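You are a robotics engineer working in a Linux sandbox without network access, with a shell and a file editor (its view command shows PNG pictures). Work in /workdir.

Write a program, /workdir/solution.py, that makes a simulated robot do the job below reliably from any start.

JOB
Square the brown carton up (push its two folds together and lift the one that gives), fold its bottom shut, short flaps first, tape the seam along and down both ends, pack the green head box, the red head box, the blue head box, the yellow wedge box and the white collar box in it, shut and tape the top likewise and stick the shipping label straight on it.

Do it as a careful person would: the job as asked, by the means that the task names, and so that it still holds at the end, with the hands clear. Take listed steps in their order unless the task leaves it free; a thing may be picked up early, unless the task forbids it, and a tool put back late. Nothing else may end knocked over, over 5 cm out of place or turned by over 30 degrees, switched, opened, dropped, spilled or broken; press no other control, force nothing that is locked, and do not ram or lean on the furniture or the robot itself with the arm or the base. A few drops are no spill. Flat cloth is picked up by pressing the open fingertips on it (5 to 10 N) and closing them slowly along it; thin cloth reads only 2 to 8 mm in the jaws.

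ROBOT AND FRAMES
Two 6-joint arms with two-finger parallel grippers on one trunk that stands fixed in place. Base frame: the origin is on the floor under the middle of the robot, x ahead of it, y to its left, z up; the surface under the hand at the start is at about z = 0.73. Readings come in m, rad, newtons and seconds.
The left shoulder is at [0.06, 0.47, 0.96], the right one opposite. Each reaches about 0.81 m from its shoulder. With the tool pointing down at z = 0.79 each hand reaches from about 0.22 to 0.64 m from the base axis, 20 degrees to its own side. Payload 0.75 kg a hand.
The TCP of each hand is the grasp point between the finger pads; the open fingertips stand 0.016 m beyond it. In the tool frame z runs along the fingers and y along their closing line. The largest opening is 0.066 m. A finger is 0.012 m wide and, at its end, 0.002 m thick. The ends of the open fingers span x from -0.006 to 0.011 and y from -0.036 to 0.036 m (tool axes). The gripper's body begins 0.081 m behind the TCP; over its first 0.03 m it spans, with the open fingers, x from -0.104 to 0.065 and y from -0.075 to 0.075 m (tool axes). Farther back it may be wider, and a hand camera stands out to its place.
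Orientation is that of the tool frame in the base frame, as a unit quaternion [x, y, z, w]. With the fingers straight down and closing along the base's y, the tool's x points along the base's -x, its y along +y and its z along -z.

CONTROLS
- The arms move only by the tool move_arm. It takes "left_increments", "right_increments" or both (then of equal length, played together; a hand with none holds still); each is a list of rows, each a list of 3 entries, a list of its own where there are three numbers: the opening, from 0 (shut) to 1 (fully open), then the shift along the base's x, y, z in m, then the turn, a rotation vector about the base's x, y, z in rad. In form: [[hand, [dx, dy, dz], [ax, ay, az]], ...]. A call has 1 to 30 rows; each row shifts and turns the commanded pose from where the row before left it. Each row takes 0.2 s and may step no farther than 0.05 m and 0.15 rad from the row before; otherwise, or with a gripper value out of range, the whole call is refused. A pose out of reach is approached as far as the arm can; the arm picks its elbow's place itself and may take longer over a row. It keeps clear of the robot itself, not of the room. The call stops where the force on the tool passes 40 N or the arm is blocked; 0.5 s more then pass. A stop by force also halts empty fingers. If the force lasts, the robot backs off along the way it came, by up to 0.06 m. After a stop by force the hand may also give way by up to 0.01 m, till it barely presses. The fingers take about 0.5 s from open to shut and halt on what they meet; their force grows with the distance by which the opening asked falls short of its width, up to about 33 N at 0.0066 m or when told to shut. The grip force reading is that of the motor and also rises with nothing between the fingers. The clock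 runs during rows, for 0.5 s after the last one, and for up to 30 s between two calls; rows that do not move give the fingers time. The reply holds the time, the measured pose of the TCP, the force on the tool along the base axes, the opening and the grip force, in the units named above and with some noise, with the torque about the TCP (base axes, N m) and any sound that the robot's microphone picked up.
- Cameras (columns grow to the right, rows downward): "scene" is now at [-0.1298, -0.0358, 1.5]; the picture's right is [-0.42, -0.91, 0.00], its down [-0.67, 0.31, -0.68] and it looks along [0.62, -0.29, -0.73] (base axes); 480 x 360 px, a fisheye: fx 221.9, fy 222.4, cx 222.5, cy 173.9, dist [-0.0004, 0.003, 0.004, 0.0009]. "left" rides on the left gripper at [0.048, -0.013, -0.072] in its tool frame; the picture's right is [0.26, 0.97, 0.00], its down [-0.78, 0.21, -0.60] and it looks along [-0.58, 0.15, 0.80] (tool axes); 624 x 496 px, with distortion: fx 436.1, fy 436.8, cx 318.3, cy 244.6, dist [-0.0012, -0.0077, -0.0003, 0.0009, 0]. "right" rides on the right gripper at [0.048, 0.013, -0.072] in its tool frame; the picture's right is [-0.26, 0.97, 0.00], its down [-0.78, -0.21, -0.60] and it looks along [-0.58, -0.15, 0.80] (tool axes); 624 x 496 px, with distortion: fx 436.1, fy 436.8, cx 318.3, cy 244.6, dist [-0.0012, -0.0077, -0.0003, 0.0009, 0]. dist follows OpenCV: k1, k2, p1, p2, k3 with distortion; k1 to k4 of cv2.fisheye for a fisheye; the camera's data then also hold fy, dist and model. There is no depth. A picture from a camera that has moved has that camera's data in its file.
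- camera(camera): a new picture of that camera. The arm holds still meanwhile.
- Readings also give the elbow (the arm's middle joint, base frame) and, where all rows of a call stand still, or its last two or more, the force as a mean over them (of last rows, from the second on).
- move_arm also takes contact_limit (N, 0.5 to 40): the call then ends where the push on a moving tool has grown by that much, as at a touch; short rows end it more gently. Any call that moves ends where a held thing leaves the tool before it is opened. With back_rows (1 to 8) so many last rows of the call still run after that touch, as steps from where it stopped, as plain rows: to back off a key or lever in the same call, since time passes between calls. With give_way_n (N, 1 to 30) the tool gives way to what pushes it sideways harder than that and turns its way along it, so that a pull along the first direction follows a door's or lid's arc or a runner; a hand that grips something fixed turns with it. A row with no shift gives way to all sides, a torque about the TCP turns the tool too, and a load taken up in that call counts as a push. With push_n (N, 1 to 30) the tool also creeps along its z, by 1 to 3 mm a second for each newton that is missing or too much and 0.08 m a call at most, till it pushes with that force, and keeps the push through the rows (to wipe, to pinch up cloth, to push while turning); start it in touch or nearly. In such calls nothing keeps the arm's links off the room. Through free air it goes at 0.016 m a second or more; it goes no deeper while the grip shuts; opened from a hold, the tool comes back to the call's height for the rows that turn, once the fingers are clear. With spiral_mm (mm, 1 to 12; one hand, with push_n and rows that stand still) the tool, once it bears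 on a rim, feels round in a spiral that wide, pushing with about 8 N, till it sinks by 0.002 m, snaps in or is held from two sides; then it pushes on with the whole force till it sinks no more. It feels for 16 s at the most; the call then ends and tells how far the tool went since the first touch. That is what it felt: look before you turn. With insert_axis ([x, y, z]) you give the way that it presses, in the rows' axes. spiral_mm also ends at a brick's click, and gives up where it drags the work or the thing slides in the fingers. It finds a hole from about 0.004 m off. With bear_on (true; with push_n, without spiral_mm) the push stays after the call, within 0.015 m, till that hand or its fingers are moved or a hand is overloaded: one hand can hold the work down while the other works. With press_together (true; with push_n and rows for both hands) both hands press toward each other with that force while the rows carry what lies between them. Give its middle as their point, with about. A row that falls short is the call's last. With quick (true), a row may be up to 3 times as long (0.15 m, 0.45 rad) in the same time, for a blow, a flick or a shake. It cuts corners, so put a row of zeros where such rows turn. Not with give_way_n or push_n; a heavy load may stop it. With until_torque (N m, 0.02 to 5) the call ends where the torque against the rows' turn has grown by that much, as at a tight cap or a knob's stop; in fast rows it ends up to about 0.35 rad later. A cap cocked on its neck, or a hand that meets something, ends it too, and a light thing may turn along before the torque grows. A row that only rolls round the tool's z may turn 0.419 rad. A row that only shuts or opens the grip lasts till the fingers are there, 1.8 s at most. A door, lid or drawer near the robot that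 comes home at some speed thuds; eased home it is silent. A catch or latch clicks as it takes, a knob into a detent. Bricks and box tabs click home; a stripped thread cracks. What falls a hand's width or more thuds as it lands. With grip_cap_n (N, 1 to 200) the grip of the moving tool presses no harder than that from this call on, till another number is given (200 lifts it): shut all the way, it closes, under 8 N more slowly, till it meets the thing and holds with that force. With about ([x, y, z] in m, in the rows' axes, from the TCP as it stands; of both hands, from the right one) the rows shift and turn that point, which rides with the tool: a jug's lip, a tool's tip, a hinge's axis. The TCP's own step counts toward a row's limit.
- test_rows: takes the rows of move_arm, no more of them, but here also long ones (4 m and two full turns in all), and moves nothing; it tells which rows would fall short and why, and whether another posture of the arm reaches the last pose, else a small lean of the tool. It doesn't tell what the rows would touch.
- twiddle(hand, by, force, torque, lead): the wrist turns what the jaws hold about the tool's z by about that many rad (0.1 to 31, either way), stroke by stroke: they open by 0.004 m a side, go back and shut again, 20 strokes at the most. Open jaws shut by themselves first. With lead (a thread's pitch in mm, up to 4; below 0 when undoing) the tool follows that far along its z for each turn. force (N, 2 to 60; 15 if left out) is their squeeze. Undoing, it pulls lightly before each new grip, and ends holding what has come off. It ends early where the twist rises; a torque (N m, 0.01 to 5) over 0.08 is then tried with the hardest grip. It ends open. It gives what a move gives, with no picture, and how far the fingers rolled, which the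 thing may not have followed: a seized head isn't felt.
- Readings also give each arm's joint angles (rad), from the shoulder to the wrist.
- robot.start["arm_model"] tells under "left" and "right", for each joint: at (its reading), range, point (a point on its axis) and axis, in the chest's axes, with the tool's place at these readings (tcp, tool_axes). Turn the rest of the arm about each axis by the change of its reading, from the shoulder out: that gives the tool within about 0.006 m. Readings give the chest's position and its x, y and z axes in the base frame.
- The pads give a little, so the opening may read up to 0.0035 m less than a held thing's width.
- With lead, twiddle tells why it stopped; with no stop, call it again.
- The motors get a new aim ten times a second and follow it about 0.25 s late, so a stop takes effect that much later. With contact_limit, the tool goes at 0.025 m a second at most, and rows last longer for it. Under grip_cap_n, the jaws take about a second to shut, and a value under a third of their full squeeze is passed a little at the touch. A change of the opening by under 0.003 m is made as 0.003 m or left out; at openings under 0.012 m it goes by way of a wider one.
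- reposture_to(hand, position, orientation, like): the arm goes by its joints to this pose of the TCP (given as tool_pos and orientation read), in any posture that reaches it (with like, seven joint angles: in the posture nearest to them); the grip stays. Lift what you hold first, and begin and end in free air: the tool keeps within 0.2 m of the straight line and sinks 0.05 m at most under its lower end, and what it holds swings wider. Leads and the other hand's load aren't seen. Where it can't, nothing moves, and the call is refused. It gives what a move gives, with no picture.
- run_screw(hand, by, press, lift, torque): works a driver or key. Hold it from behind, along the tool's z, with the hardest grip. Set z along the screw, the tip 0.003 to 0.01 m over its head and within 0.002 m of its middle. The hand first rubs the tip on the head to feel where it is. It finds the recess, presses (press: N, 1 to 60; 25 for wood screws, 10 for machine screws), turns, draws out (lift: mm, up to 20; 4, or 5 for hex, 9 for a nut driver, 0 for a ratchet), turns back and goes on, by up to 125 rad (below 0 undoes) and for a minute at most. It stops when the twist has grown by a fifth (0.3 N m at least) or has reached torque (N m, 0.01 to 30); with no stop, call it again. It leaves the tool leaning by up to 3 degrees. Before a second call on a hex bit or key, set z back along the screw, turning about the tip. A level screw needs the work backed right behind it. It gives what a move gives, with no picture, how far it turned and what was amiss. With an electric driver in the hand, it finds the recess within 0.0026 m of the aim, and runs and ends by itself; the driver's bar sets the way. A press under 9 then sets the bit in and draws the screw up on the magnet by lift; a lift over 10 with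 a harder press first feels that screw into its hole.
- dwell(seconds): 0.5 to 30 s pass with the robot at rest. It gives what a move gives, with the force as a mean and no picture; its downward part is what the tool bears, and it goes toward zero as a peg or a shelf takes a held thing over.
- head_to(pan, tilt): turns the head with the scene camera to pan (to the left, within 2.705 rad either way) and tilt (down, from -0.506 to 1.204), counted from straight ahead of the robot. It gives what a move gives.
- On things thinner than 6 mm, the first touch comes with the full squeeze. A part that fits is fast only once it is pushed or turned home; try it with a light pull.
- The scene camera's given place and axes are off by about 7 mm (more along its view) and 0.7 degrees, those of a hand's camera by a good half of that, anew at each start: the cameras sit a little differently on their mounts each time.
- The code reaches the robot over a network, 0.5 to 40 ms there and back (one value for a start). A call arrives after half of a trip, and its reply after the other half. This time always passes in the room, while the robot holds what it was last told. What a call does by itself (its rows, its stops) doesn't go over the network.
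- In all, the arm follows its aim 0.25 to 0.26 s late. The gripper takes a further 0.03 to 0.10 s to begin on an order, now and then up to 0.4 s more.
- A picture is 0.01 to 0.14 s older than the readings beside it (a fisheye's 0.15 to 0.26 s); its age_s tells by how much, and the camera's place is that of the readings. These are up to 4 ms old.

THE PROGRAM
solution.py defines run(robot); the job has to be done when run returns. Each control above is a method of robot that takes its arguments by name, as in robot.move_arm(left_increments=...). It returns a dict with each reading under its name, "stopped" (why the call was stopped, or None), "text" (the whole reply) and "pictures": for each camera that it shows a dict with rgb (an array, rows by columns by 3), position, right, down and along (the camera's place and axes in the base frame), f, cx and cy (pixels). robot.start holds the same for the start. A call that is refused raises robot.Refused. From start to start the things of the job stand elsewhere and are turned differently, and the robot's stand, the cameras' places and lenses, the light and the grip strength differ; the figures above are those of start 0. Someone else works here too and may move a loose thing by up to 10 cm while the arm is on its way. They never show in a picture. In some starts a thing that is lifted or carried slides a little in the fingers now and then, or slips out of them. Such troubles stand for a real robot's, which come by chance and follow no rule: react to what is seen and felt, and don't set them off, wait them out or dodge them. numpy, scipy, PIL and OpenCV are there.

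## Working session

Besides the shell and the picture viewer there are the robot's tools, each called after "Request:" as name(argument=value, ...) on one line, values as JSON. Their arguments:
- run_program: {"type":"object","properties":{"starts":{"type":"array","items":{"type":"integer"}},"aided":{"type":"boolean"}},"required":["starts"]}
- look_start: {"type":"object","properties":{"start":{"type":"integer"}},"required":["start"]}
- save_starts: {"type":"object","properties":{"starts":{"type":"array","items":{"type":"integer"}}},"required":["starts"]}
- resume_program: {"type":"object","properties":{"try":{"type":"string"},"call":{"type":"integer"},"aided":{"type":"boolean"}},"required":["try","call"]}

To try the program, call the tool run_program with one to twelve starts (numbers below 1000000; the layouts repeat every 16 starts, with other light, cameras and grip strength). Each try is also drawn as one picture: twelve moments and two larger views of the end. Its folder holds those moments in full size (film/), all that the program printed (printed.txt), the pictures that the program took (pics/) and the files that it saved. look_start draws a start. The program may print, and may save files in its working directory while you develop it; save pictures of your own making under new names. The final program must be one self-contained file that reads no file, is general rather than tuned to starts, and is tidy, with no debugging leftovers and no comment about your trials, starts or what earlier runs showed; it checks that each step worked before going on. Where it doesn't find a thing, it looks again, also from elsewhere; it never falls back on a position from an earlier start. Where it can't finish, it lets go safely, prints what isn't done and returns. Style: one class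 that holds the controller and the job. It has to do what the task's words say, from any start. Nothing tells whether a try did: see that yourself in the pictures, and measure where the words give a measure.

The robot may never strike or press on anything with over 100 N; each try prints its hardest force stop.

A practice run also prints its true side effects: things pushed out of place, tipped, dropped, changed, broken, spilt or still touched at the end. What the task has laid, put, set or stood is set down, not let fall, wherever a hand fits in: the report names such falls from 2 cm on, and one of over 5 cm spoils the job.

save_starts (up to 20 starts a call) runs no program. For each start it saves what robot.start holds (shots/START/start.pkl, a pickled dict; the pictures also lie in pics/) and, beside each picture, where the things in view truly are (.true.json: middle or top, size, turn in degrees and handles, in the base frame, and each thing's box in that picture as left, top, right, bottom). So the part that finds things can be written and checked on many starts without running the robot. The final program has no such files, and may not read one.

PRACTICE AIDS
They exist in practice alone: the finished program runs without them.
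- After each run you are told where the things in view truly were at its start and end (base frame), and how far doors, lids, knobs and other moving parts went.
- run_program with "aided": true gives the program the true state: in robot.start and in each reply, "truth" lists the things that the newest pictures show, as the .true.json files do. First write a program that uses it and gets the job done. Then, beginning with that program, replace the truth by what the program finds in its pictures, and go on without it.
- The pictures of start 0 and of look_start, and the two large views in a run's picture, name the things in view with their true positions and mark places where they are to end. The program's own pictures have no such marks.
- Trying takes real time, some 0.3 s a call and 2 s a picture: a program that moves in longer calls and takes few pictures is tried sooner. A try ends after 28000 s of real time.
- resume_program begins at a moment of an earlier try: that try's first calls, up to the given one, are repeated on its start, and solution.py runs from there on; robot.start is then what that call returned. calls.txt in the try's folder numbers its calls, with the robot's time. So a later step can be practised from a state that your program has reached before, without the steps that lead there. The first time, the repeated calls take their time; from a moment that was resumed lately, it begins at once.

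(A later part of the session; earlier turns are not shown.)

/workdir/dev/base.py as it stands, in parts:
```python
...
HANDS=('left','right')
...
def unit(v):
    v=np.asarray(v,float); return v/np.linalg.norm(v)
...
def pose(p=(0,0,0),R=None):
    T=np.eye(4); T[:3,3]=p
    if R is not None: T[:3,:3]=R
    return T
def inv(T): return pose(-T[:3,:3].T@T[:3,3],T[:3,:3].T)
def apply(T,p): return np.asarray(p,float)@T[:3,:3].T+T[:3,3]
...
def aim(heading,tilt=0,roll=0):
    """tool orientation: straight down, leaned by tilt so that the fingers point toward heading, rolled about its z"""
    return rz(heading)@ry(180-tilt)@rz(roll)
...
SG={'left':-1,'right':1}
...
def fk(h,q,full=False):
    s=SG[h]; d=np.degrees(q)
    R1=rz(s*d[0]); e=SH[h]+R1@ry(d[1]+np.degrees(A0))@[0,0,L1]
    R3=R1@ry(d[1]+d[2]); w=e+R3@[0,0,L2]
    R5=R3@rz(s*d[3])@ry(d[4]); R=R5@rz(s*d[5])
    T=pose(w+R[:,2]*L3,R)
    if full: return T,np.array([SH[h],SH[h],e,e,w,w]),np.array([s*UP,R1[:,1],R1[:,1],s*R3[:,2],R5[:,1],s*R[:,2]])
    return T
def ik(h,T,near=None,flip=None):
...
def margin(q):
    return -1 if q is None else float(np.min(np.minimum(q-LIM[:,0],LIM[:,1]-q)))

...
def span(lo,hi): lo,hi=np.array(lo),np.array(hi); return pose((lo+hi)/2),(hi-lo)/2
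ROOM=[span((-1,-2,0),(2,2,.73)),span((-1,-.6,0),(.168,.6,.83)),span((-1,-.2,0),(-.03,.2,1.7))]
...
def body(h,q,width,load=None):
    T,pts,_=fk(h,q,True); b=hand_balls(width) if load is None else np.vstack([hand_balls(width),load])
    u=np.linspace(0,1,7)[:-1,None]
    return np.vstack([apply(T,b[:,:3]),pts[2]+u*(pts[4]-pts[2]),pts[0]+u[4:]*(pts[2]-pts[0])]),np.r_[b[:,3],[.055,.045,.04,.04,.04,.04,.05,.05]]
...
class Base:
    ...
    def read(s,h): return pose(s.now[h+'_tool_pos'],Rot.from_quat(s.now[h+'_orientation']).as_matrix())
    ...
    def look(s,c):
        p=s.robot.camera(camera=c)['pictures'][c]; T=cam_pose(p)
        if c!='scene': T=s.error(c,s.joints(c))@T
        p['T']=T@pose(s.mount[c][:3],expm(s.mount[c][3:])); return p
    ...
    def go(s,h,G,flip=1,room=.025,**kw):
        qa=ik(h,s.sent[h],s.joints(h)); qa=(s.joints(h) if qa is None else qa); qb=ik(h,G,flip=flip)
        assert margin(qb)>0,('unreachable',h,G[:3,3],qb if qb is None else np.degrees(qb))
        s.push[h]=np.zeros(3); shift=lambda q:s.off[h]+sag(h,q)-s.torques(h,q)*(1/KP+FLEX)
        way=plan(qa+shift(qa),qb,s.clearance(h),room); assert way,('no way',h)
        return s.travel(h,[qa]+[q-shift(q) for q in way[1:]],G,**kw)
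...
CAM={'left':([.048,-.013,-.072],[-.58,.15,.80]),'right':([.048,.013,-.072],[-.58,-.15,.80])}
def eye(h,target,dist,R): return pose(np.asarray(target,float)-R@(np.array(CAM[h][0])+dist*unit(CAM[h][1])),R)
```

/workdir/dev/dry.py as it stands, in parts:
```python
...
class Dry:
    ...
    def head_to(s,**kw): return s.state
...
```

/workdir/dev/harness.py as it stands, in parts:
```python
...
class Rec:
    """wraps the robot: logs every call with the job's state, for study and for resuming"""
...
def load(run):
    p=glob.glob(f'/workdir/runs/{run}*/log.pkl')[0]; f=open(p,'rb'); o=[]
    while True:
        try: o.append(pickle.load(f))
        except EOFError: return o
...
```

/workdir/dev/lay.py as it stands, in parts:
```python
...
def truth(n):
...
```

```bash
cd /workdir && for r in 006 017 020 021 023 025 031 048; do echo "#### $r"; cat runs/${r}_start0/x.py; done; python3 dev/lay.py >/dev/null
```

```text
#### 006
from base import *
from harness import *
def run(robot):
    R=Rec(robot); J=Base(R); rng=np.random.default_rng(1)
    C=np.array([.355,-.215,.74])
    def ok(h,A,B,q):
        for s in np.linspace(0,1,25):
            T=blend(A,B,s); n=ik(h,T,q)
            if margin(n)<.12 or np.abs(n-q).max()>.35 or abs(n[4])<.2 or T[2,3]<.86 or T[0,3]<.24 or T[0,3]>.55 or (T[2,3]-.2*T[2,2])<.93: return None
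            q=n
        return q
    for h in ('right','left'):
        o='left' if h=='right' else 'right'
        J.move(**{o:pose([.32,-SG[o]*.55,1.0],aim(0))})
        Tc=inv(J.tool(h))@cam_pose(J.look(h))
        q=J.joints(h); n=0
        for k in range(200000):
            d=unit(rng.normal(size=3)); 
            if d[2]>-.5: continue
            p=C-d*rng.uniform(.3,.5)+rng.normal(size=3)*.03; r=unit(np.cross(rng.normal(size=3),d))
            T=pose(p,np.column_stack([r,np.cross(d,r),d]))@inv(Tc)
            if margin(ik(h,T,q))<.12 or np.linalg.norm(rotvec(T[:3,:3]@J.cmd[h][:3,:3].T))>1.3 or (h=='left' and T[1,3]<-.15): continue
            q2=ok(h,J.cmd[h],T,q)
            if q2 is None: continue
            J.move(**{h:T},speed=.22,turn=.7); q=J.joints(h); J.look(h); n+=1
            if n>=(26 if h=='right' else 16): break
        print(h,n,k)
        J.move(**{h:pose([.35,-SG[h]*.3,1.0],aim(0))})
    J.look('scene')
#### 017
from base import *
from harness import *
def run(robot):
    R=Rec(robot); J=Base(R); cal0(J); rep=reporter(R,J)
    def wall(): return R.T()['brown carton left wall']
    fl=np.array([.355,-.03,.73]); fr=np.array([.355,-.40,.73]); u=np.array([0,1.,0])
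    RL=lambda t:aim(-90,t,-90); RR=aim(90,25,90)
    J.move(left=[tip([.355,.06,.9],aim(-90,10,-45)),tip(fl+u*.012+UP*.03,RL(25))],right=[tip([.355,-.44,.88],aim(45,10,45)),tip(fr-u*.012+UP*.03,RR)],grips={'left':0,'right':0})
    J.move(left=tip(fl+u*.012+UP*.012,RL(25)),right=tip(fr-u*.012+UP*.012,RR),speed=.1); J.settle('left','right',n=2)
    z={}
    for h in HANDS:
        J.move(**{h:sh(J.goal[h],-UP*.03)},speed=.02,contact_limit=4,keep=True); z[h]=apply(J.tool(h),[.0035,0,.017])[2]
    print(z,np.degrees(J.joints('left')),np.degrees(J.joints('right'))); fl[2]=z['left']-.002; fr[2]=z['right']+.003
    J.move(left=tip(fl+u*.005,RL(25)),right=tip(fr-u*.005,RR),speed=.03); J.settle('right',n=2,tol=.001); J.look('scene'); R.mark(J)
    X=np.array([1.,0,0]); L=lambda f,t=25:tip(fl+f/24*(-u*.018-X*.014),RL(t))
    arc=lambda a:.15*np.array([0,np.cos(np.radians(2))-np.cos(np.radians(a)),np.sin(np.radians(a))-np.sin(np.radians(2))])
    Q=lambda f,a:tip(fr+f/24*(u*.037-X*.012)+arc(a)-UP*.00008*a,RR)
    J.move(left=L(24),right=Q(24,2),speed=.03,keep=True); rep(wall()['now'])
    for f,a in ((24,5),(24,9),(22,14),(19,22),(15,32),(12,45)):
        J.move(left=L(f),right=Q(f,a),speed=.03,keep=True); rep(a)
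    R.mark(J)
    J.move(left=L(10,48),right=Q(10,47),speed=.05,turn=.3,keep=True); rep()
    for a in (60,75,90,100):
        J.move(left=L(7,48),right=[Q(7,a-7),Q(7,a)] if 0 else Q(7,a),speed=.05,keep=True); rep(a)
    J.look('scene'); R.mark(J)
    J.move(right=sh(J.goal['right'],-u*.08),speed=.04); rep('free'); R.dwell(seconds=5); rep(); R.dwell(seconds=20); rep(); J.look('scene'); R.mark(J)
#### 020
from base import *
from harness import *
def run(robot):
    R=Rec(robot); J=Base(R); restore(J,'017',27); rep=reporter(R,J); Y=np.array([0,1.,0])
    L0=J.tool('left')
    J.move(left=sh(L0,Y*.005),right=sh(J.goal['right'],-Y*.06),speed=.06); J.look('scene'); rep('free')
    C,s0,_=true_carton(R); x=C[0,3]; yf=C[1,3]+np.cos(np.radians(s0))*.075
    d=lambda a:np.array([0,-np.cos(np.radians(a)),np.sin(np.radians(a))])
    A=np.array([x,yf+.11,.7335]); B=A-Y*.22
    Q=lambda a,p,dz,t=18:tip(B+d(a)*.15+UP*(.0035+dz)+Y*(.066+p),aim(90,t,90),(.0035,.033,.017))
    print(apply(Q(s0,0,0),[0,-.033,.017]),apply(Q(s0,0,0),[0,.033,.017]))
    J.move(right=[sh(J.goal['right'],UP*.03),Q(s0,-.02,.05),Q(s0,-.015,.006)],grips={'right':1}); J.settle('right'); rep('ready'); R.mark(J)
    J.move(left=sh(L0,-Y*.004-UP*.002),right=Q(s0,.012,.006),speed=.05,keep=True); rep()
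    for a in (55,70,85,95):
        J.move(right=Q(a,.012,.003),speed=.05,keep=True); rep(a)
    J.move(right=Q(95,.006,-.004),speed=.03,keep=True); rep('pin')
    J.move(left=[sh(L0,Y*.05+UP*.01),sh(L0,Y*.2+UP*.15)]); rep('left gone'); J.look('scene'); R.mark(J)
    J.move(right=Q(100,.004,-.004,3),speed=.05,turn=.3,keep=True); rep()
    for top in (125,140,155):
        J.move(right=[Q(a,.002,-.004,3) for a in range(105,top+1,5)] if top==125 else [Q(a,0,-.004,3) for a in range(int(s1)+2,top+1,2)],speed=.05,keep=True); J.look('scene'); rep(top); R.mark(J)
        J.move(right=[Q(a,0,-.002,3) for a in range(top,95,-5)]+[Q(95,0,.03,3)],speed=.05,keep=True); J.look('scene'); rep('free'); R.mark(J)
        C,s1,_=true_carton(R); B=np.array([C[0,3],C[1,3]+np.cos(np.radians(s1))*.075-.11,.7335])
        if s1<85: break
        J.move(right=[Q(s1,0,.02,3),Q(s1,0,-.004,3)],speed=.05,keep=True)
#### 021
from job import *
def run(robot):
    R=Rec(robot); J=Job(R); restore(J,'020',42); rep=Job.rep=staticmethod(reporter(R,J)); J.see()
    d=lambda a:np.array([0,-np.cos(np.radians(a)),np.sin(np.radians(a))])
    T0=J.goal['right']; s0=J.shear; Q=lambda a:sh(T0,.15*(d(a)-d(s0)))
    J.move(right=[Q(a) for a in (135,140,146)],speed=.05,keep=True,wait=1); rep('max')
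    J.move(right=[sh(Q(a),UP*.002) for a in range(140,88,-5)]+[sh(Q(90),UP*.04)],speed=.06,keep=True); J.see(); rep('free'); R.mark(J)
    J.tumble((.34,-.04,0),vis.carton()); J.see(); rep(); R.mark(J)
    W=J.rim()
    def at(h,a,r,tilt):
        g=-SG[h]; f=np.radians(a); p=np.array([g*(.11-r*np.sin(f)+.005*np.cos(f)),0,-.004+r*np.cos(f)+.005*np.sin(f)])
        return W@tip(p,aim(180 if g>0 else 0,tilt,-90 if g>0 else 90))
    J.move(**{h:[sh(J.goal[h],UP*.05),sh(at(h,0,.05,35),W[:3,0]*.03*-SG[h])] for h in HANDS},grips={h:0 for h in HANDS}); J.settle(*HANDS); rep(); print([np.degrees(J.joints(h)).round() for h in HANDS]); R.mark(J)
    for top in (60,90,120):
        J.move(**{h:[at(h,a,.045,max(5,35-a*.3)) for a in range(0 if top==60 else top-70,top+1,10)] for h in HANDS},speed=.06,keep=True,wait=1); J.look('scene'); rep(top)
        J.move(**{h:[at(h,a,.045,max(5,35-a*.3)) for a in range(top,top-81,-10)] for h in HANDS},speed=.08,keep=True,wait=2); J.look('scene'); rep('free'); R.mark(J)
#### 023
from job import *
def run(robot):
    R=Rec(robot); J=Job(R); restore(J,'021',46); rep=Job.rep=staticmethod(reporter(R,J,('right',))); J.see()
    J.stand((.33,-.04,0)); J.see(); rep(); R.mark(J); print([np.degrees(J.joints(h)).round() for h in HANDS])
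#### 025
from job import *
def run(robot):
    R=Rec(robot); J=Job(R); restore(J,'023',63); rep=Job.rep=staticmethod(reporter(R,J)); J.see()
    W=J.rim()
    def at(h,a,r,tilt):
        g=-SG[h]; f=np.radians(a); p=np.array([g*(.11-r*np.sin(f)+.003*np.cos(f)),0,-.004+r*np.cos(f)+.003*np.sin(f)])
        return W@tip(p,aim(180 if g>0 else 0,tilt,-90 if g>0 else 90))
    J.grip={h:0 for h in HANDS}
    for h in HANDS: J.ok(J.go(h,sh(at(h,0,.05,35),W[:3,0]*.03*-SG[h])))
    J.ok(J.move(**{h:sh(at(h,0,.05,35),W[:3,0]*.03*-SG[h]) for h in HANDS})); J.settle(*HANDS); rep(); print([np.degrees(J.joints(h)).round() for h in HANDS]); R.mark(J)
    P=lambda h,A,r=.04:[at(h,a,r,np.interp(a,[0,90,130],[35,22,8])) for a in A]
    for a0,top in ((0,45),(0,90)):
        J.ok(J.move(**{h:P(h,range(a0,top+1,15)) for h in HANDS},speed=.06,keep=True,wait=1)); J.look('scene'); rep(top)
        J.ok(J.move(**{h:P(h,range(top,-11,-10)) for h in HANDS},speed=.08,keep=True,wait=2)); J.look('scene'); rep('free')
    R.mark(J)
    for h,top in (('right',120),('left',140)):
        J.ok(J.move(**{h:P(h,range(0,top+1,10))},speed=.06,keep=True,wait=1)); J.look('scene'); rep(top)
        J.ok(J.move(**{h:P(h,range(top,-11,-10))},speed=.08,keep=True,wait=2)); J.look('scene'); rep('free'); R.mark(J)
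#### 031
from job import *
def run(robot):
    R=Rec(robot); J=Job(R); restore(J,'028',123); rep=Job.rep=staticmethod(reporter(R,J)); S={'left':-1,'right':1}
    def F(h,a,r): f=np.radians(a); return J.W[:3,:3]@[0,-S[h]*np.cos(f),-np.sin(f)]*(.05+.23*f)/r
    for a,r in ((15,.048),(35,.047),(55,.047),(72,.048),(90,.05)):
        J.ok(J.move(**{h:J.long(h,S[h],a,r) for h in HANDS},speed=.05,keep=True,push={h:F(h,a,r) for h in HANDS})); J.settle(*HANDS,tol=.005,n=2); J.see(); rep(a); assert 'Dry' in str(robot) or min(J.flaps['fb'],J.flaps['bb'])>a-25
    R.dwell(seconds=10)
    J.ok(J.move(**{h:[J.long(h,S[h],70,.05),J.long(h,S[h],45,.052),sh(J.long(h,S[h],30,.06),UP*.04)] for h in HANDS},speed=.06,keep=True)); J.see(); rep('free'); assert 'Dry' in str(robot) or min(J.flaps['fb'],J.flaps['bb'])>40; J.W=J.rim(); R.mark(J)
    J.ok(J.move(**{h:sh(J.goal[h],UP*.01-J.W[:3,0]*SG[h]*.06) for h in HANDS},grips={'left':1}))
    G=pose([.32,-.584,.759],rz(10)); J.grip['right']=.7; H=pose([.052,0,-.005],aim(0,30,0)); J.TG=inv(H)
    J.ok(J.go("right",sh(G@H,UP*.07))); J.settle('right'); print('#',np.degrees(J.joints('right')).round())
    J.ok(J.move(right=G@H,speed=.08,keep=True)); J.settle('right',n=2)
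    J.ok(J.move(grips={'right':0},wait=4,keep=True)); J.see(); rep('gun'); print(gunerr(R,J)); R.mark(J); J.W=J.rim()
    J.ok(J.move(left=J.hold(.06,.07))); J.settle('left')
    J.ok(J.move(left=J.hold(.06,.002),speed=.04,keep=True,push={'left':-UP*13})); J.see(); rep('hold'); R.mark(J)
    J.load['right']=np.column_stack([apply(J.TG,GUN[:,:3]),GUN[:,3]]); J.weight['right']=np.r_[apply(J.TG,[.1,.01,0]),5]; J.point['right']=apply(J.TG,ROL)
    N=np.array([.24,0,-.029]); P=[G@pose(N+[-.06*a/60,0,.002+.0003*a],ry(a))@pose(-N)@H for a in range(0,61,10)]
    J.ok(J.move(right=sh(G@H,UP*.03),speed=.15)); J.ok(J.go('right',sh(P[-1],UP*.06))); J.see(); rep('up'); print(gunerr(R,J)); R.mark(J)
    t=J.W[:3,0]; at=lambda x,z,psi:gun(apply(J.W,[x,0,z]),t,psi)@H
    J.ok(J.go('right',at(-.16,-.05,15))); J.settle('right'); J.see(); rep('near'); print(gunerr(R,J)); R.mark(J)
#### 048
from job import *
def run(robot):
    R=Rec(robot); J=Job(R); restore(J,'044',223); rep,at,see=gunkit(R,J,HANDS); J.point['right']=np.array(TIP)
    slabs=vis.carton(J.shear,J.flaps); A=J.rim()@pose([0,0,-.068]); D=1; held=inv(A@pose(R=rx(180)))@J.C; P=inv(J.C)@A
    hands=lambda A,ang,out=0:{h:A@tip([-SG[h]*(.1145+out),0,0],aim(180 if h=='left' else 0,82,SG[h]*(ang+55)*D)) for h in HANDS}
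    def slip(tag):
        J.C=true_carton(R)[0]; rep(tag); print('     tips in carton',[(apply(inv(J.C@P)@J.tool(h),TIP)*1000).round() for h in HANDS])
    J.grip={h:0. for h in HANDS}; sq=lambda A,F=10:{h:A[:3,0]*SG[h]*F for h in HANDS}
    J.ok(J.move(**hands(sh(A,UP*.02),180,.012),speed=.1));J.ok(J.move(**hands(A,180,.008),speed=.1)); J.settle(*HANDS); slip('beside')
    J.ok(J.move(**hands(A,180),speed=.03,keep=True,wait=1,push=sq(A))); slip('squeezed')
    path=[]; to=(.345,-.13,0)
    for u in np.linspace(0,1,19):
        G=blend(A,pose([to[0],to[1],A[2,3]],rz(90+to[2])),u); ang=180*(1-u); G[2,3]+=.73+(.025 if u<1 else -.001)-lowest(G@pose(R=rx(ang*D))@held,slabs); path.append((hands(G,ang),sq(G)))
    for a,b in ((0,1),(1,4),(4,7),(7,10),(10,13),(13,16),(16,19)):
        J.ok(J.move(**{h:[p[h] for p,_ in path[a:b]] for h in HANDS},push={h:[f[h] for _,f in path[a:b]] for h in HANDS},speed=.08,turn=.4,keep=True)); slip(b)
    J.ok(J.move(**hands(G,0,.03),speed=.05,keep=True)); J.see(); rep('off'); R.mark(J)
```

```bash
cd /workdir && for f in g k t t2 st; do echo "#### $f"; head -c 2500 tmp/$f.py; done; cat mont.py; ls runs | tr '\n' ' '; ls runs/006_start0 runs/006_start12 | head -30
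```

```text
#### g
import sys; sys.path.insert(0,'dev')
from vis import *; from harness import *
import json,pickle
st=pickle.load(open('shots/0/start.pkl','rb'))
class Rb: start=st
J=Base(Rb); cal0(J)
MNT=inv(J.read('right'))@cam_pose(st['pictures']['right'])
def ld(f):
    p=json.load(open(f+'.json')); p['rgb']=cv2.imread(f+'.png')[:,:,::-1]
    T=cam_pose(p); q=ik('right',T@inv(MNT),flip=1); p['T']=J.error('right',q)@T@pose(J.mount['right'][:3],expm(J.mount['right'][3:])); return p
def ortho(p,z,x0,x1,y0,y1,res=.0005):
    X,Y=np.meshgrid(np.arange(x1,x0,-res),np.arange(y1,y0,-res),indexing='ij')
    u=project(p,np.column_stack([X.ravel(),Y.ravel(),np.full(X.size,z)]),p['T']).astype(np.float32).reshape(*X.shape,2)
    im=cv2.remap(np.ascontiguousarray(p['rgb'][:,:,::-1]),u[...,0],u[...,1],cv2.INTER_CUBIC); im=np.clip(im*1.6,0,255).astype(np.uint8)
    for x in np.arange(np.ceil(x0*50)/50,x1,.02):
        r=int(round((x1-x)/res)); im[min(r,len(im)-1),::4]=(255,255,0); cv2.putText(im,f'{x*1000:.0f}',(0,r),0,.35,(0,255,255))
    for y in np.arange(np.ceil(y0*50)/50,y1,.02):
        c=int(round((y1-y)/res)); im[::4,min(c,im.shape[1]-1)]=(255,255,0); cv2.putText(im,f'{-y*1000:.0f}',(c-10,10),0,.35,(0,255,255))
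    return im
if __name__=='__main__':
    o=[ortho(ld(f'runs/{r}_start0/pics/{n}_right'),z,.24,.58,-.64,-.46) for r,n,z in (('004','023',.786),('003','011',.786),('003','009',.772),('003','009',.731))]
    cv2.imwrite('tmp/a.png',np.hstack(o))
#### k
import sys; sys.path.insert(0,'dev')
from job import *
G=pose([.32,-.584,.759],rz(10))
path=[(-.125,-.05,10),(-.125,0,10),(-.1,.014,0),(-.05,.014,-20),(0,.014,-30),(.06,.014,-40),(.11,.014,-50),(.125,-.05,-50)]
for roll in (0,180):
    H=pose([.052,0,-.005],aim(0,30,roll))
    print('roll',roll,[np.degrees(ik('right',G@H,flip=f)).round() for f in (1,-1)])
    for head,c in ((90,(.33,-.2)),(120,(.33,-.12)),(150,(.34,-.1)),(180,(.36,-.1)),(180,(.36,0))):
      for z in (.902,.83):
        W=pose([*c,z],rz(head)); t=W[:3,0]
        for f in (1,):
            q=None; Q=[]
            for x,zz,psi in path:
                q=ik('right',gun(apply(W,[x,0,zz]),t,psi)@H,q,f)
                if q is None: break
                Q.append(q)
            Q=np.degrees(Q); print('  ',head,c,z,len(Q),' '.join(f'{a:.0f}..{b:.0f}' for a,b in zip(Q.min(0),Q.max(0))))
#### t
import sys,time; sys.path.insert(0,'/workdir/dev')
from vis import *; from harness import *
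pics,own=pickle.load(open('/workdir/tmp/fing.pkl','rb'))
ims=[]
for (p,T,w),ax in ((pics[1],0),(pics[2],1),(pics[3],1)):
    s=3; X,Z=np.meshgrid(np.arange(-110,80,1/s),np.arange(-135,30,1/s)); P=np.zeros((X.size,3)); P[:,ax]=X.ravel()/1000; P[:,2]=Z.ravel()/1000
    u=project(p,apply(T,P),p['T']).astype(np.float32); im=cv2.remap(p['rgb'][:,:,::-1],u[:,0].reshape(X.shape),u[:,1].reshape(X.shape),cv2.INTER_CUBIC)
    im=np.clip((im/255.)**.6*330,0,255).astype(np.uint8)
    for x in range(-100,80,20): cv2.line(im,((x+110)*s,0),((x+110)*s,999),(0,200,0),1); cv2.putText(im,str(x),((x+110)*s,490),0,.4,(0,0,255))
    for z in range(-120,30,20): cv2.line(im,(0,(z+135)*s),(999,(z+135)*s),(0,200,0),1); cv2.putText(im,str(z),(0,(z+135)*s),0,.4,(0,0,255))
    ims.append(im); print(w)
cv2.imwrite('/workdir/tmp/a.png',np.hstack(ims))
p,T,w=own[-1]
print(on_level(p,[(165,171),(184,207),(464,92),(467,138)],.016,inv(T)@p['T'])*1000,[o[2] for o in own])
#### t2
import sys,time; sys.path.insert(0,'/workdir/dev')
from vis import *; from harness import *
from scipy.optimize import least_squares
out=pickle.load(open('/workdir/tmp/cal.pkl','rb'))
def grav(h,q):
    T,pts,ax=fk(h,q,True); e,w=pts[2],pts[4]
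    ms=[(0.8,(SH[h]+e)/2+(e-SH[h])*.2,1),(0.7,(e+w)/2,2),(1.0,w+T[:3,2]*.085-T[:3,0]*.008,5)]
    return np.array([sum(np.cross(p-pts[j],[0,0,-9.81*m])@ax[j] for m,p,l in ms if l>=j) for j in range(6)])
for key,o in out.items():
    h=key[1]; o=[d for d in o if d['r']<.3 and d['n']>80]
    G=[grav(h,d['q']) for d in o]
    for mode in (0,1,2):
        def res(x,raw=False):
            r=[]
            for d,g in zip(o,G):
                dq=x[:6]+(x[12:18]*g*.01 if mode>=1 else 0)+(x[18:24]*np.tanh(g/.03) if mode>=2 else 0)
                T=nudge(fk(h,d['q']+dq)@inv(fk(h,d['q']))@d['T0'],x[6:12]); E=inv(d['T'])@T; e=np.r_[E[:3,3],rotvec(E[:3,:3])]
                r.append(e if raw else np.linalg.cholesky(np.linalg.inv(d['C']*.1+np.diag([1e-4]*3+[2e-4]*3)**2)).T@e)
            return np.array(r) if raw else np.r_[np.concatenate(r),x/np.array([.05]*6+[.004]*3+[.007]*3+[3]*6+[.02]*6)]
        s=least_squares(res,np.zeros(24),loss='soft_l1',x_scale=.01); x=s.x; e=res(x,True)
        print(key,mode,f'cost {s.cost:.0f}','off',np.degrees(x[:6]).round(1),'cam',(x[6:9]*1000).round(1),np.degrees(x[9:12]).round(2),'\n    flex',x[12:18].round(2),'lash',np.degrees(x[18:]).round(2),'rms',(e.std(0)*[1e3,1e3,1e3,57,57,57]).round(2))
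#### st
import sys,re; sys.path.insert(0,'dev')
from job import *
D={h:[] for h in HANDS}
for run in ['017','020','021','022','023','025','026','027','028','016']:
    src=open(glob.glob(f'runs/{run}*/x.py')[0]).read(); m=re.search(r"restore\(J,'(\w+)',(\d+)\)",src)
    L=load(run)
    if m: sent=pickle.load(open(glob.glob(f'runs/{m[1]}*/state_{m[2]}.pkl')[0],'rb'))['sent']
    else:
        st=pickle.load(open('shots/0/start.pkl','rb')); sent={h:pose(st[h+'_tool_pos'],Rot.from_quat(st[h+'_orientation']).as_matrix()) for h in HANDS}
    for n,name,kw,r in L:
        if name=='reposture_to': sent[kw['hand']]=pose(kw['position'],Rot.from_quat(kw['orientation']).as_matrix())
        if name!='move_arm': continue
        bad=r['stopped'] or any('out of reach' in k for k in r)
        for h in HANDS:
            rows=kw.get(h+'_increments')
            if not rows: continue
            for g,d,a in rows: sent[h]=pose(sent[h][:3,3]+d,expm(a)@sent[h][:3,:3])
            if bad: sent[h]=pose(r[h+'_tool_pos'],Rot.from_quat(r[h+'_orientation']).as_matrix()); continue
            q=np.delete(r[h+'_joint angles'],2); Tm=pose(r[h+'_tool_pos'],Rot.from_quat(r[h+'_orientation']).as_matrix()); qm=ik(h,Tm,q); qc=ik(h,sent[h],q)
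            if qc is None or qm is None: continue
            T,pts,ax=fk(h,q,True); F=np.array(r[h+'_wrist_force']); M=np.array(r[h+'_torque'])
            tau=np.array([ax[j]@(np.cross(T[:3,3]-pts[j],F)+M) for j in range(6)])
            D[h].append((int(run),n,*(qm-qc),*tau))
import plot
plot.save([plot.panel([(np.degrees(np.array(D[h])[:,2+j]),np.array(D[h])[:,8+j]) for h in HANDS],f'joint {j+1}') for j in range(6)])
for j in range(6):
    d=np.vstack([D[h] for h in HANDS]); print(j,np.polyfit(d[:,2+j],d[:,8+j],1))
for h in HANDS:
    for d in D[h]:
        if np.abs(np.degrees(d[3:7])).max()>2.6: print(h,d[:2],np.degrees(d[2:8]).round(1),np.round(d[8:],1))
L=load('028')
for n,name,kw,r in L:
    if n==128: print(r['text'])
import sys, cv2, numpy as np, os
# mont.py out cols scale [rot] files...
out,cols,scale=sys.argv[1],int(sys.argv[2]),float(sys.argv[3])
fs=sys.argv[4:]
rot=False
if fs[0]=='rot': rot=True; fs=fs[1:]
ims=[]
for f in fs:
    im=cv2.imread(f)
    if rot and 'scene' not in f: im=im[::-1,::-1].copy()
    im=cv2.resize(im,None,fx=scale,fy=scale,interpolation=cv2.INTER_CUBIC if scale>1 else cv2.INTER_AREA)
    g=min(2.2,max(1,235/np.percentile(im,99)))
    im=np.clip(im*g,0,255).astype(np.uint8)
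    cv2.putText(im,os.path.basename(f)[:-4],(3,14),0,0.5,(0,255,255),1)
    ims.append(im)
H=max(i.shape[0] for i in ims);W=max(i.shape[1] for i in ims)
rows=(len(ims)+cols-1)//cols
M=np.zeros((rows*H,cols*W,3),np.uint8)
for k,i in enumerate(ims): M[k//cols*H:k//cols*H+i.shape[0],k%cols*W:k%cols*W+i.shape[1]]=i
cv2.imwrite(out,M)
002_start1 003_start0 004_start0 005_start0 006_start0 006_start12 007_start0 008_start0 009_start0 010_start0 011_start0 012_start0 013_start0 014_start0 015_start0 016_start0 017_start0 018_start0 019_start0 020_start0 021_start0 022_start0 023_start0 024_start0 025_start0 026_start0 027_start0 028_start0 029_start0 030_start0 031_start0 032_start0 033_start0 034_start0 035_start0 036_start0 037_start0 038_start0 039_start0 040_start0 041_start0 042_start0 043_start0 044_start0 045_start0 046_start0 047_start0 048_start0 049_start0 050_start0 051_start0 052_start0 runs/006_start0:
calls.txt
film
film.png
log.pkl
pics
printed.txt
solution.py
x.py

runs/006_start12:
calls.txt
film
film.png
log.pkl
pics
printed.txt
solution.py
x.py
```

View /workdir/tmp/a.png

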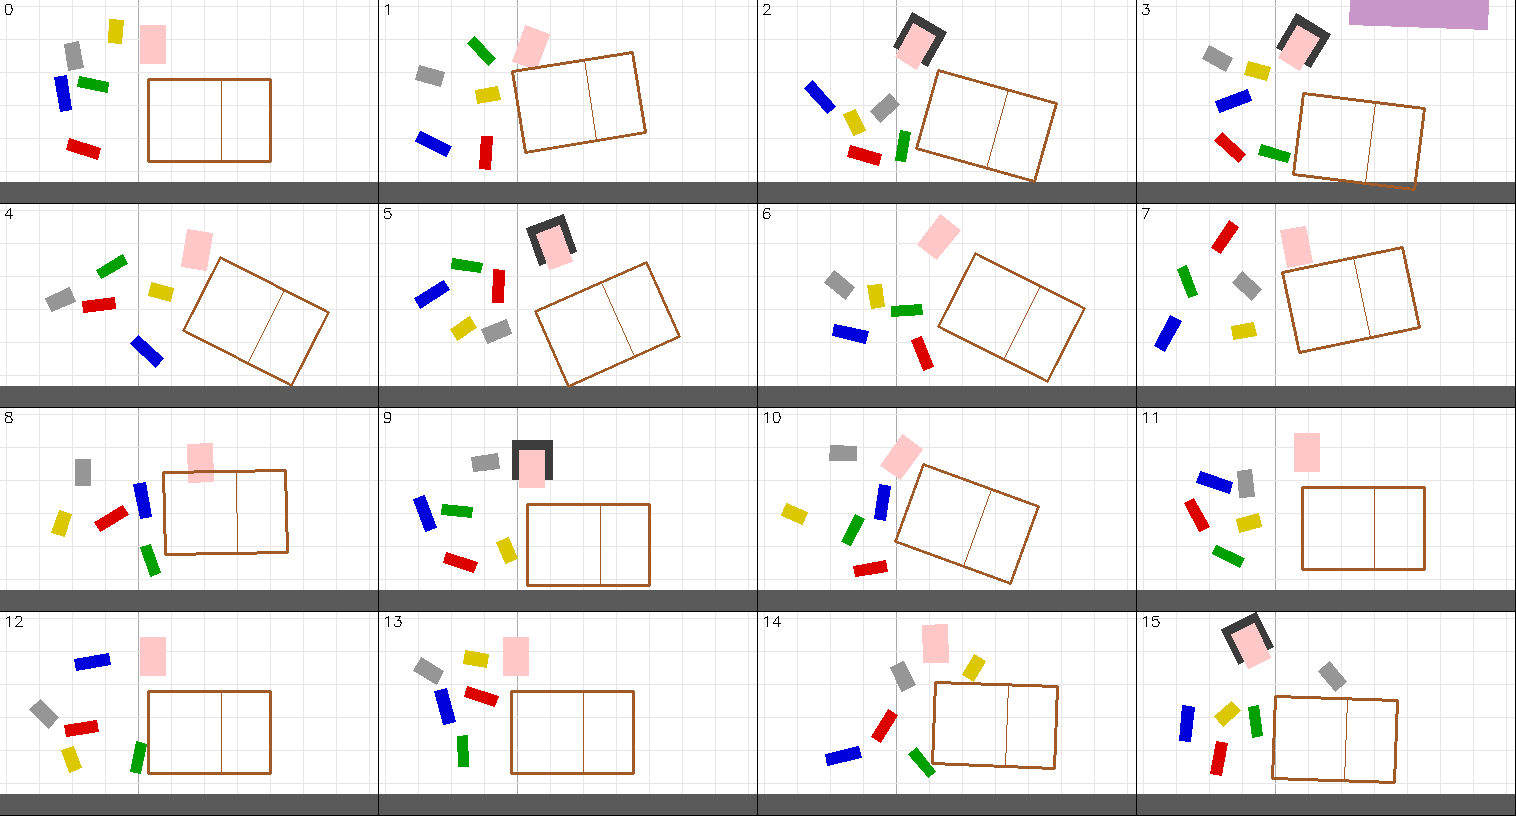

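```bash
cd /workdir && cat > tmp/views.py <<'E'
import sys; sys.path.insert(0,'dev')
from job import *; import lay, itertools
cs_=[]
for n in range(16):
    t=lay.truth(n)['brown carton']; a=np.radians(t['yaw']); cs_.append(np.r_[np.array(t['centre'][:2])+np.array([np.cos(a),np.sin(a)])*.075,.735])
cs_=np.array(cs_); print(cs_.min(0),cs_.max(0),cs_.mean(0))
def jac(h,q,P,cam):
    T,pts,ax=fk(h,q,True); Jm=np.zeros((6,12)); Jm[:3,:6]=np.cross(ax,P-pts).T; Jm[3:,:6]=ax.T
    if cam:
        c=apply(T,CAM[h][0]); Jm[:3,6:9]=T[:3,:3]; Jm[:3,9:]=np.cross(T[:3,:3].T,P-c).T; Jm[3:,9:]=T[:3,:3]
    return Jm
for h in HANDS:
    off=np.array([0,.06 if h=='left' else 0,0]); cand=[]
    for hd,tl,ro,d in itertools.product(range(-180,180,30),(0,20,40,60),range(-180,180,30),(.3,.38)):
        if tl==0 and ro: continue
        Rm=aim(hd,tl,ro); look=Rm@unit(CAM[h][1])
        if look[2]>-.7: continue
        Gs=[eye(h,c+off,d,Rm) for c in cs_]; Q=[ik(h,G,flip=1) for G in Gs]
        if min(margin(q) for q in Q)<.15 or min(q[4] for q in Q)<.35 or min(G[2,3] for G in Gs)<.86: continue
        if min(body(h,q,.066)[0][:19,0].min() for q in Q)<.05: continue
        cand.append(((hd,tl,ro,d),ik(h,eye(h,cs_.mean(0)+off,d,Rm),flip=1)))
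    g=180 if h=='left' else 0
    work=[pose([.33,-.15-SG[h]*.1,z],aim(a,t,r)) for z,a,t,r in ((.9,g,30,0),(.8,g,82,SG[h]*55),(.8,g,82,SG[h]*235),(.75,90*SG[h],25,90*SG[h]),(.9,g,45,0))]
    Jw=[jac(h,ik(h,T,flip=1),T[:3,3],0)[:3] for T in work]
    sig=np.r_[np.radians([1,1,1,3,2,3]),[.004]*3,np.radians([.4]*3),.007,.007,.02]; A0_=np.diag(1/sig**2); Wt=np.diag(1/np.r_[[.0015]*3,np.radians([.3]*3)]**2)
    Cm=np.zeros((6,3)); Cm[0,0]=Cm[1,1]=Cm[5,2]=-1
    info=[(lambda Jm:Jm.T@Wt@Jm)(np.hstack([jac(h,q,cs_.mean(0),1),Cm])) for _,q in cand]
    Jw=np.array([np.hstack([j,Cm[:3]]) for j in Jw])
    cost=lambda S:np.sqrt(np.mean([np.trace(j@np.linalg.inv(A0_+sum(info[i] for i in S))@j.T) for j in Jw]))
    travel=lambda S:sum(np.abs(cand[a][1]-cand[b][1]).max() for a,b in zip(S,S[1:]))
    print(h,len(cand))
    for n in (3,4,5,6):
        S=list(np.random.default_rng(0).choice(len(cand),n))
        for it in range(3):
            for k in range(n): S[k]=min(range(len(cand)),key=lambda i:cost(S[:k]+[i]+S[k+1:]))
        S=list(min(itertools.permutations(S),key=travel)); print(n,f'{cost(S)*1000:.2f} travel {travel(S):.1f}',[cand[i][0] for i in S]); 
        if n in(4,5): print(np.degrees([cand[i][1] for i in S]).round())
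E
python3 tmp/views.py
```

```text
[ 0.2919 -0.3558  0.735 ] [ 0.4286 -0.165   0.735 ] [ 0.3608 -0.2465  0.735 ]AttributeError: 'NoneType' object has no attribute 'degrees'

The above exception was the direct cause of the following exception:

Traceback (most recent call last):
  File "/workdir/tmp/views.py", line 24, in <module>
    Jw=[jac(h,ik(h,T,flip=1),T[:3,3],0)[:3] for T in work]
        ~~~^^^^^^^^^^^^^^^^^^^^^^^^^^^^
  File "/workdir/tmp/views.py", line 8, in jac
    T,pts,ax=fk(h,q,True); Jm=np.zeros((6,12)); Jm[:3,:6]=np.cross(ax,P-pts).T; Jm[3:,:6]=ax.T
             ~~^^^^^^^^^^
  File "/workdir/dev/base.py", line 30, in fk
    s=SG[h]; d=np.degrees(q)
               ~~~~~~~~~~^^^
TypeError: loop of ufunc does not support argument 0 of type NoneType which has no callable degrees method
```

```bash
cd /workdir && sed -i 's/pose(\[.33,-.15-SG\[h\]\*.1,z\]/pose([.33,-.1-SG[h]*.1,z]/' tmp/views.py && python3 tmp/views.py
```

```text
[ 0.2919 -0.3558  0.735 ] [ 0.4286 -0.165   0.735 ] [ 0.3608 -0.2465  0.735 ]AttributeError: 'NoneType' object has no attribute 'degrees'

The above exception was the direct cause of the following exception:

Traceback (most recent call last):
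  File "/workdir/tmp/views.py", line 24, in <module>
    Jw=[jac(h,ik(h,T,flip=1),T[:3,3],0)[:3] for T in work]
        ~~~^^^^^^^^^^^^^^^^^^^^^^^^^^^^
  File "/workdir/tmp/views.py", line 8, in jac
    T,pts,ax=fk(h,q,True); Jm=np.zeros((6,12)); Jm[:3,:6]=np.cross(ax,P-pts).T; Jm[3:,:6]=ax.T
             ~~^^^^^^^^^^
  File "/workdir/dev/base.py", line 30, in fk
    s=SG[h]; d=np.degrees(q)
               ~~~~~~~~~~^^^
TypeError: loop of ufunc does not support argument 0 of type NoneType which has no callable degrees method
```

```bash
cd /workdir && sed -i "s/g=180 if h=='left' else 0/g=90*SG[h]/" tmp/views.py && python3 tmp/views.py
```

```text
[ 0.2919 -0.3558  0.735 ] [ 0.4286 -0.165   0.735 ] [ 0.3608 -0.2465  0.735 ]
left 11
3 3.35 travel 2.6 [(-30, 40, 120, 0.3), (-120, 60, -120, 0.38), (-90, 40, -90, 0.38)]
4 2.97 travel 4.5 [(-120, 60, -120, 0.38), (-90, 40, -90, 0.38), (-30, 60, 150, 0.3), (-60, 40, 120, 0.38)]
[[  43.   30.   85.   67.   67.   13.]
 [  73.   20.   95.   24.   28.   56.]
 [  76.   33.   93.  -86.   39.  -38.]
 [  48.   31.   77.   14.   34. -141.]]
5 2.84 travel 4.5 [(-120, 60, -120, 0.38), (-90, 40, -90, 0.38), (-90, 40, -90, 0.38), (-30, 60, 150, 0.3), (-60, 40, 120, 0.38)]
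[[  43.   30.   85.   67.   67.   13.]
 [  73.   20.   95.   24.   28.   56.]
 [  73.   20.   95.   24.   28.   56.]
 [  76.   33.   93.  -86.   39.  -38.]
 [  48.   31.   77.   14.   34. -141.]]
6 2.72 travel 4.5 [(-120, 60, -120, 0.38), (-120, 60, -120, 0.38), (-90, 40, -90, 0.38), (-90, 40, -90, 0.38), (-30, 60, 150, 0.3), (-60, 40, 120, 0.38)]
right 227
3 2.02 travel 3.0 [(60, 60, -150, 0.3), (-150, 20, 150, 0.3), (0, 60, 120, 0.3)]
4 1.69 travel 5.2 [(60, 60, -150, 0.3), (-90, 40, -120, 0.3), (150, 40, 90, 0.3), (0, 60, 120, 0.3)]
[[ -13.    6.  142.   86.   56.   68.]
 [  68.   31.   88.  -14.   98.   41.]
 [   1.   24.  101.   19.   90.  -65.]
 [  85.   15.  127.  -74.   64. -103.]]
5 1.56 travel 5.7 [(60, 60, -150, 0.3), (-120, 20, -90, 0.3), (-30, 40, -120, 0.3), (150, 40, 90, 0.38), (-30, 60, 120, 0.3)]
[[ -13.    6.  142.   86.   56.   68.]
 [  57.   34.   76.   -1.   90.   88.]
 [  75.   -6.  144.  -44.   63.   14.]
 [  -6.   20.   96.   15.  102.  -68.]
 [  76.   33.   94.  -57.   84. -111.]]
6 1.44 travel 7.1 [(0, 60, 120, 0.3), (-60, 60, -150, 0.3), (150, 40, 90, 0.3), (90, 40, 90, 0.3), (60, 60, -150, 0.3), (120, 20, -120, 0.3)]
```

```bash
cd /workdir && python3 - <<'E'
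s=open('tmp/views.py').read()
s=s.replace("off=np.array([0,.06 if h=='left' else 0,0]); cand=[]","off=0; cand=[]; cs_=np.array([[.38,.03,.735]]) if h=='left' else np.array([[.37,-.2,.735]])").replace("(.3,.38)","(.36,)").replace("(0,20,40,60)","(0,15,30,45)").replace("<.15 or","<.25 or").replace("<.86: continue","<.9: continue").replace("for n in (3,4,5,6)","for n in (4,5)")
open('tmp/views2.py','w').write(s)
E
python3 tmp/views2.py; python3 mont.py tmp/a.png 4 0.6 rot runs/006_start12/pics/0{00,05,15,25}_right.png $(ls runs/006_start12/pics/*left.png | sed -n '1p;4p;8p;12p') 2>&1 | tail -1; ls runs/006_start12/pics | grep png | tr '\n' ' '
```

```text
[ 0.2919 -0.3558  0.735 ] [ 0.4286 -0.165   0.735 ] [ 0.3608 -0.2465  0.735 ]
left 105
4 2.04 travel 5.3 [(30, 45, 150, 0.36), (-150, 45, -120, 0.36), (-30, 30, -90, 0.36), (-60, 45, 150, 0.36)]
[[ 80.  22.  87. -42.  89. -32.]
 [ 27.  32.  72.  37. 102.  -3.]
 [ 80.  32.  71. -26.  59. 150.]
 [ 32.   9. 108.  43.  29. 151.]]
5 1.83 travel 5.9 [(-30, 30, -90, 0.36), (-90, 45, 150, 0.36), (-120, 45, -120, 0.36), (30, 45, 150, 0.36), (-180, 15, -60, 0.36)]
[[ 80.  32.  71. -26.  59. 150.]
 [ 28.  30.  74.  46.  60. 129.]
 [ 31.  10. 107.  49.  71.  11.]
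 [ 80.  22.  87. -42.  89. -32.]
 [ 31.  43.  50.   8. 100. -89.]]
right 160
4 1.82 travel 5.2 [(-60, 45, 150, 0.36), (120, 45, 120, 0.36), (60, 45, -150, 0.36), (30, 30, 90, 0.36)]
[[ 60.  35.  61. -40. 106. -94.]
 [  5.  -1. 121.  40.  85.  -8.]
 [  6.  -2. 122.  55.  45. 120.]
 [ 76.   2. 117. -31.  44. 155.]]
5 1.62 travel 5.7 [(-30, 15, 60, 0.36), (60, 45, -150, 0.36), (90, 45, 120, 0.36), (-60, 45, -150, 0.36), (-180, 30, 90, 0.36)]
[[ 62.  43.  49. -15.  88. 152.]
 [  6.  -2. 122.  55.  45. 120.]
 [ 17. -23. 142.  53.  58.  18.]
 [ 75.  15.  99. -30. 100. -11.]
 [ 13.  30.  74.   7. 105. -77.]]
TypeError: 'NoneType' object is not subscriptable
000_left.png 000_right.png 000_scene.png 002_right.png 004_right.png 007_right.png 009_right.png 011_right.png 014_right.png 016_right.png 018_right.png 020_right.png 023_right.png 025_right.png 027_right.png 030_right.png 032_right.png 034_right.png 036_right.png 039_right.png 041_right.png 043_right.png 045_right.png 048_right.png 050_right.png 052_right.png 055_right.png 057_right.png 059_right.png 062_right.png 066_left.png 069_left.png 071_left.png 073_left.png 075_left.png 078_left.png 080_left.png 082_left.png 084_left.png 087_left.png 089_left.png 091_left.png 094_left.png 096_left.png 098_left.png 101_left.png 103_left.png 105_scene.png 
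```

```bash
cd /workdir && cat > dev/x.py <<'E'
from job import *
VIEWS={'left':((.38,.03),[(-180,15,-60),(-120,45,-120),(30,45,150),(-30,30,-90),(-90,45,150)]),'right':((.37,-.2),[(-30,15,60),(60,45,-150),(90,45,120),(-60,45,-150),(-180,30,90)])}
def run(robot):
    R=Rec(robot); J=Base(R); J.obstacles=lambda:ROOM+[span((0,-.8,.7),(.9,.5,.82)),span((.66,-.7,.7),(1.,.2,1.0))]; t0=time.time()
    park={'left':pose([.3,.55,1.05],aim(0,0,0)),'right':pose([.22,-.7,1.05],aim(-50,0,0))}
    for h in HANDS: J.go(h,park[h])
    R.head_to(pan=-1.0,tilt=.9); J.look('scene'); R.head_to(pan=-.4,tilt=1.0); J.look('scene')
    J.go('right',eye('right',[.43,-.56,.76],.29,aim(0,0,0))); J.look('right')
    for h in ('right','left'):
        c,V=VIEWS[h]
        for v in V: J.go(h,eye(h,[*c,.735],.36,aim(*v))); J.look(h)
        if h=='right': J.go(h,eye(h,[.55,-.06,.8],.28,aim(50,45,0))); J.look(h)
        J.go(h,park[h])
    print(J.now['time_s'],time.time()-t0,time.strftime('%T'))
E
cat > tmp/dry0.py <<'E'
import sys,pickle,os; sys.path.insert(0,'/workdir/dev')
from dry import *
D=Dry.__new__(Dry); st=pickle.load(open(f'/workdir/shots/{sys.argv[1]}/start.pkl','rb')); D.state=D.start=st; D.pics=st['pictures']; D.cmd={h:pose(st[h+'_tool_pos'],Rot.from_quat(st[h+'_orientation']).as_matrix()) for h in HANDS}
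os.makedirs('/tmp/dry',exist_ok=True); os.chdir('/tmp/dry'); import x; x.run(D)
E
for n in 0 3 7; do python3 tmp/dry0.py $n 2>&1 | tail -3; done
```

```text
0.0 0.530322790145874 12:55:58
0.0 0.5475082397460938 12:56:00
0.0 0.5328319072723389 12:56:01
```

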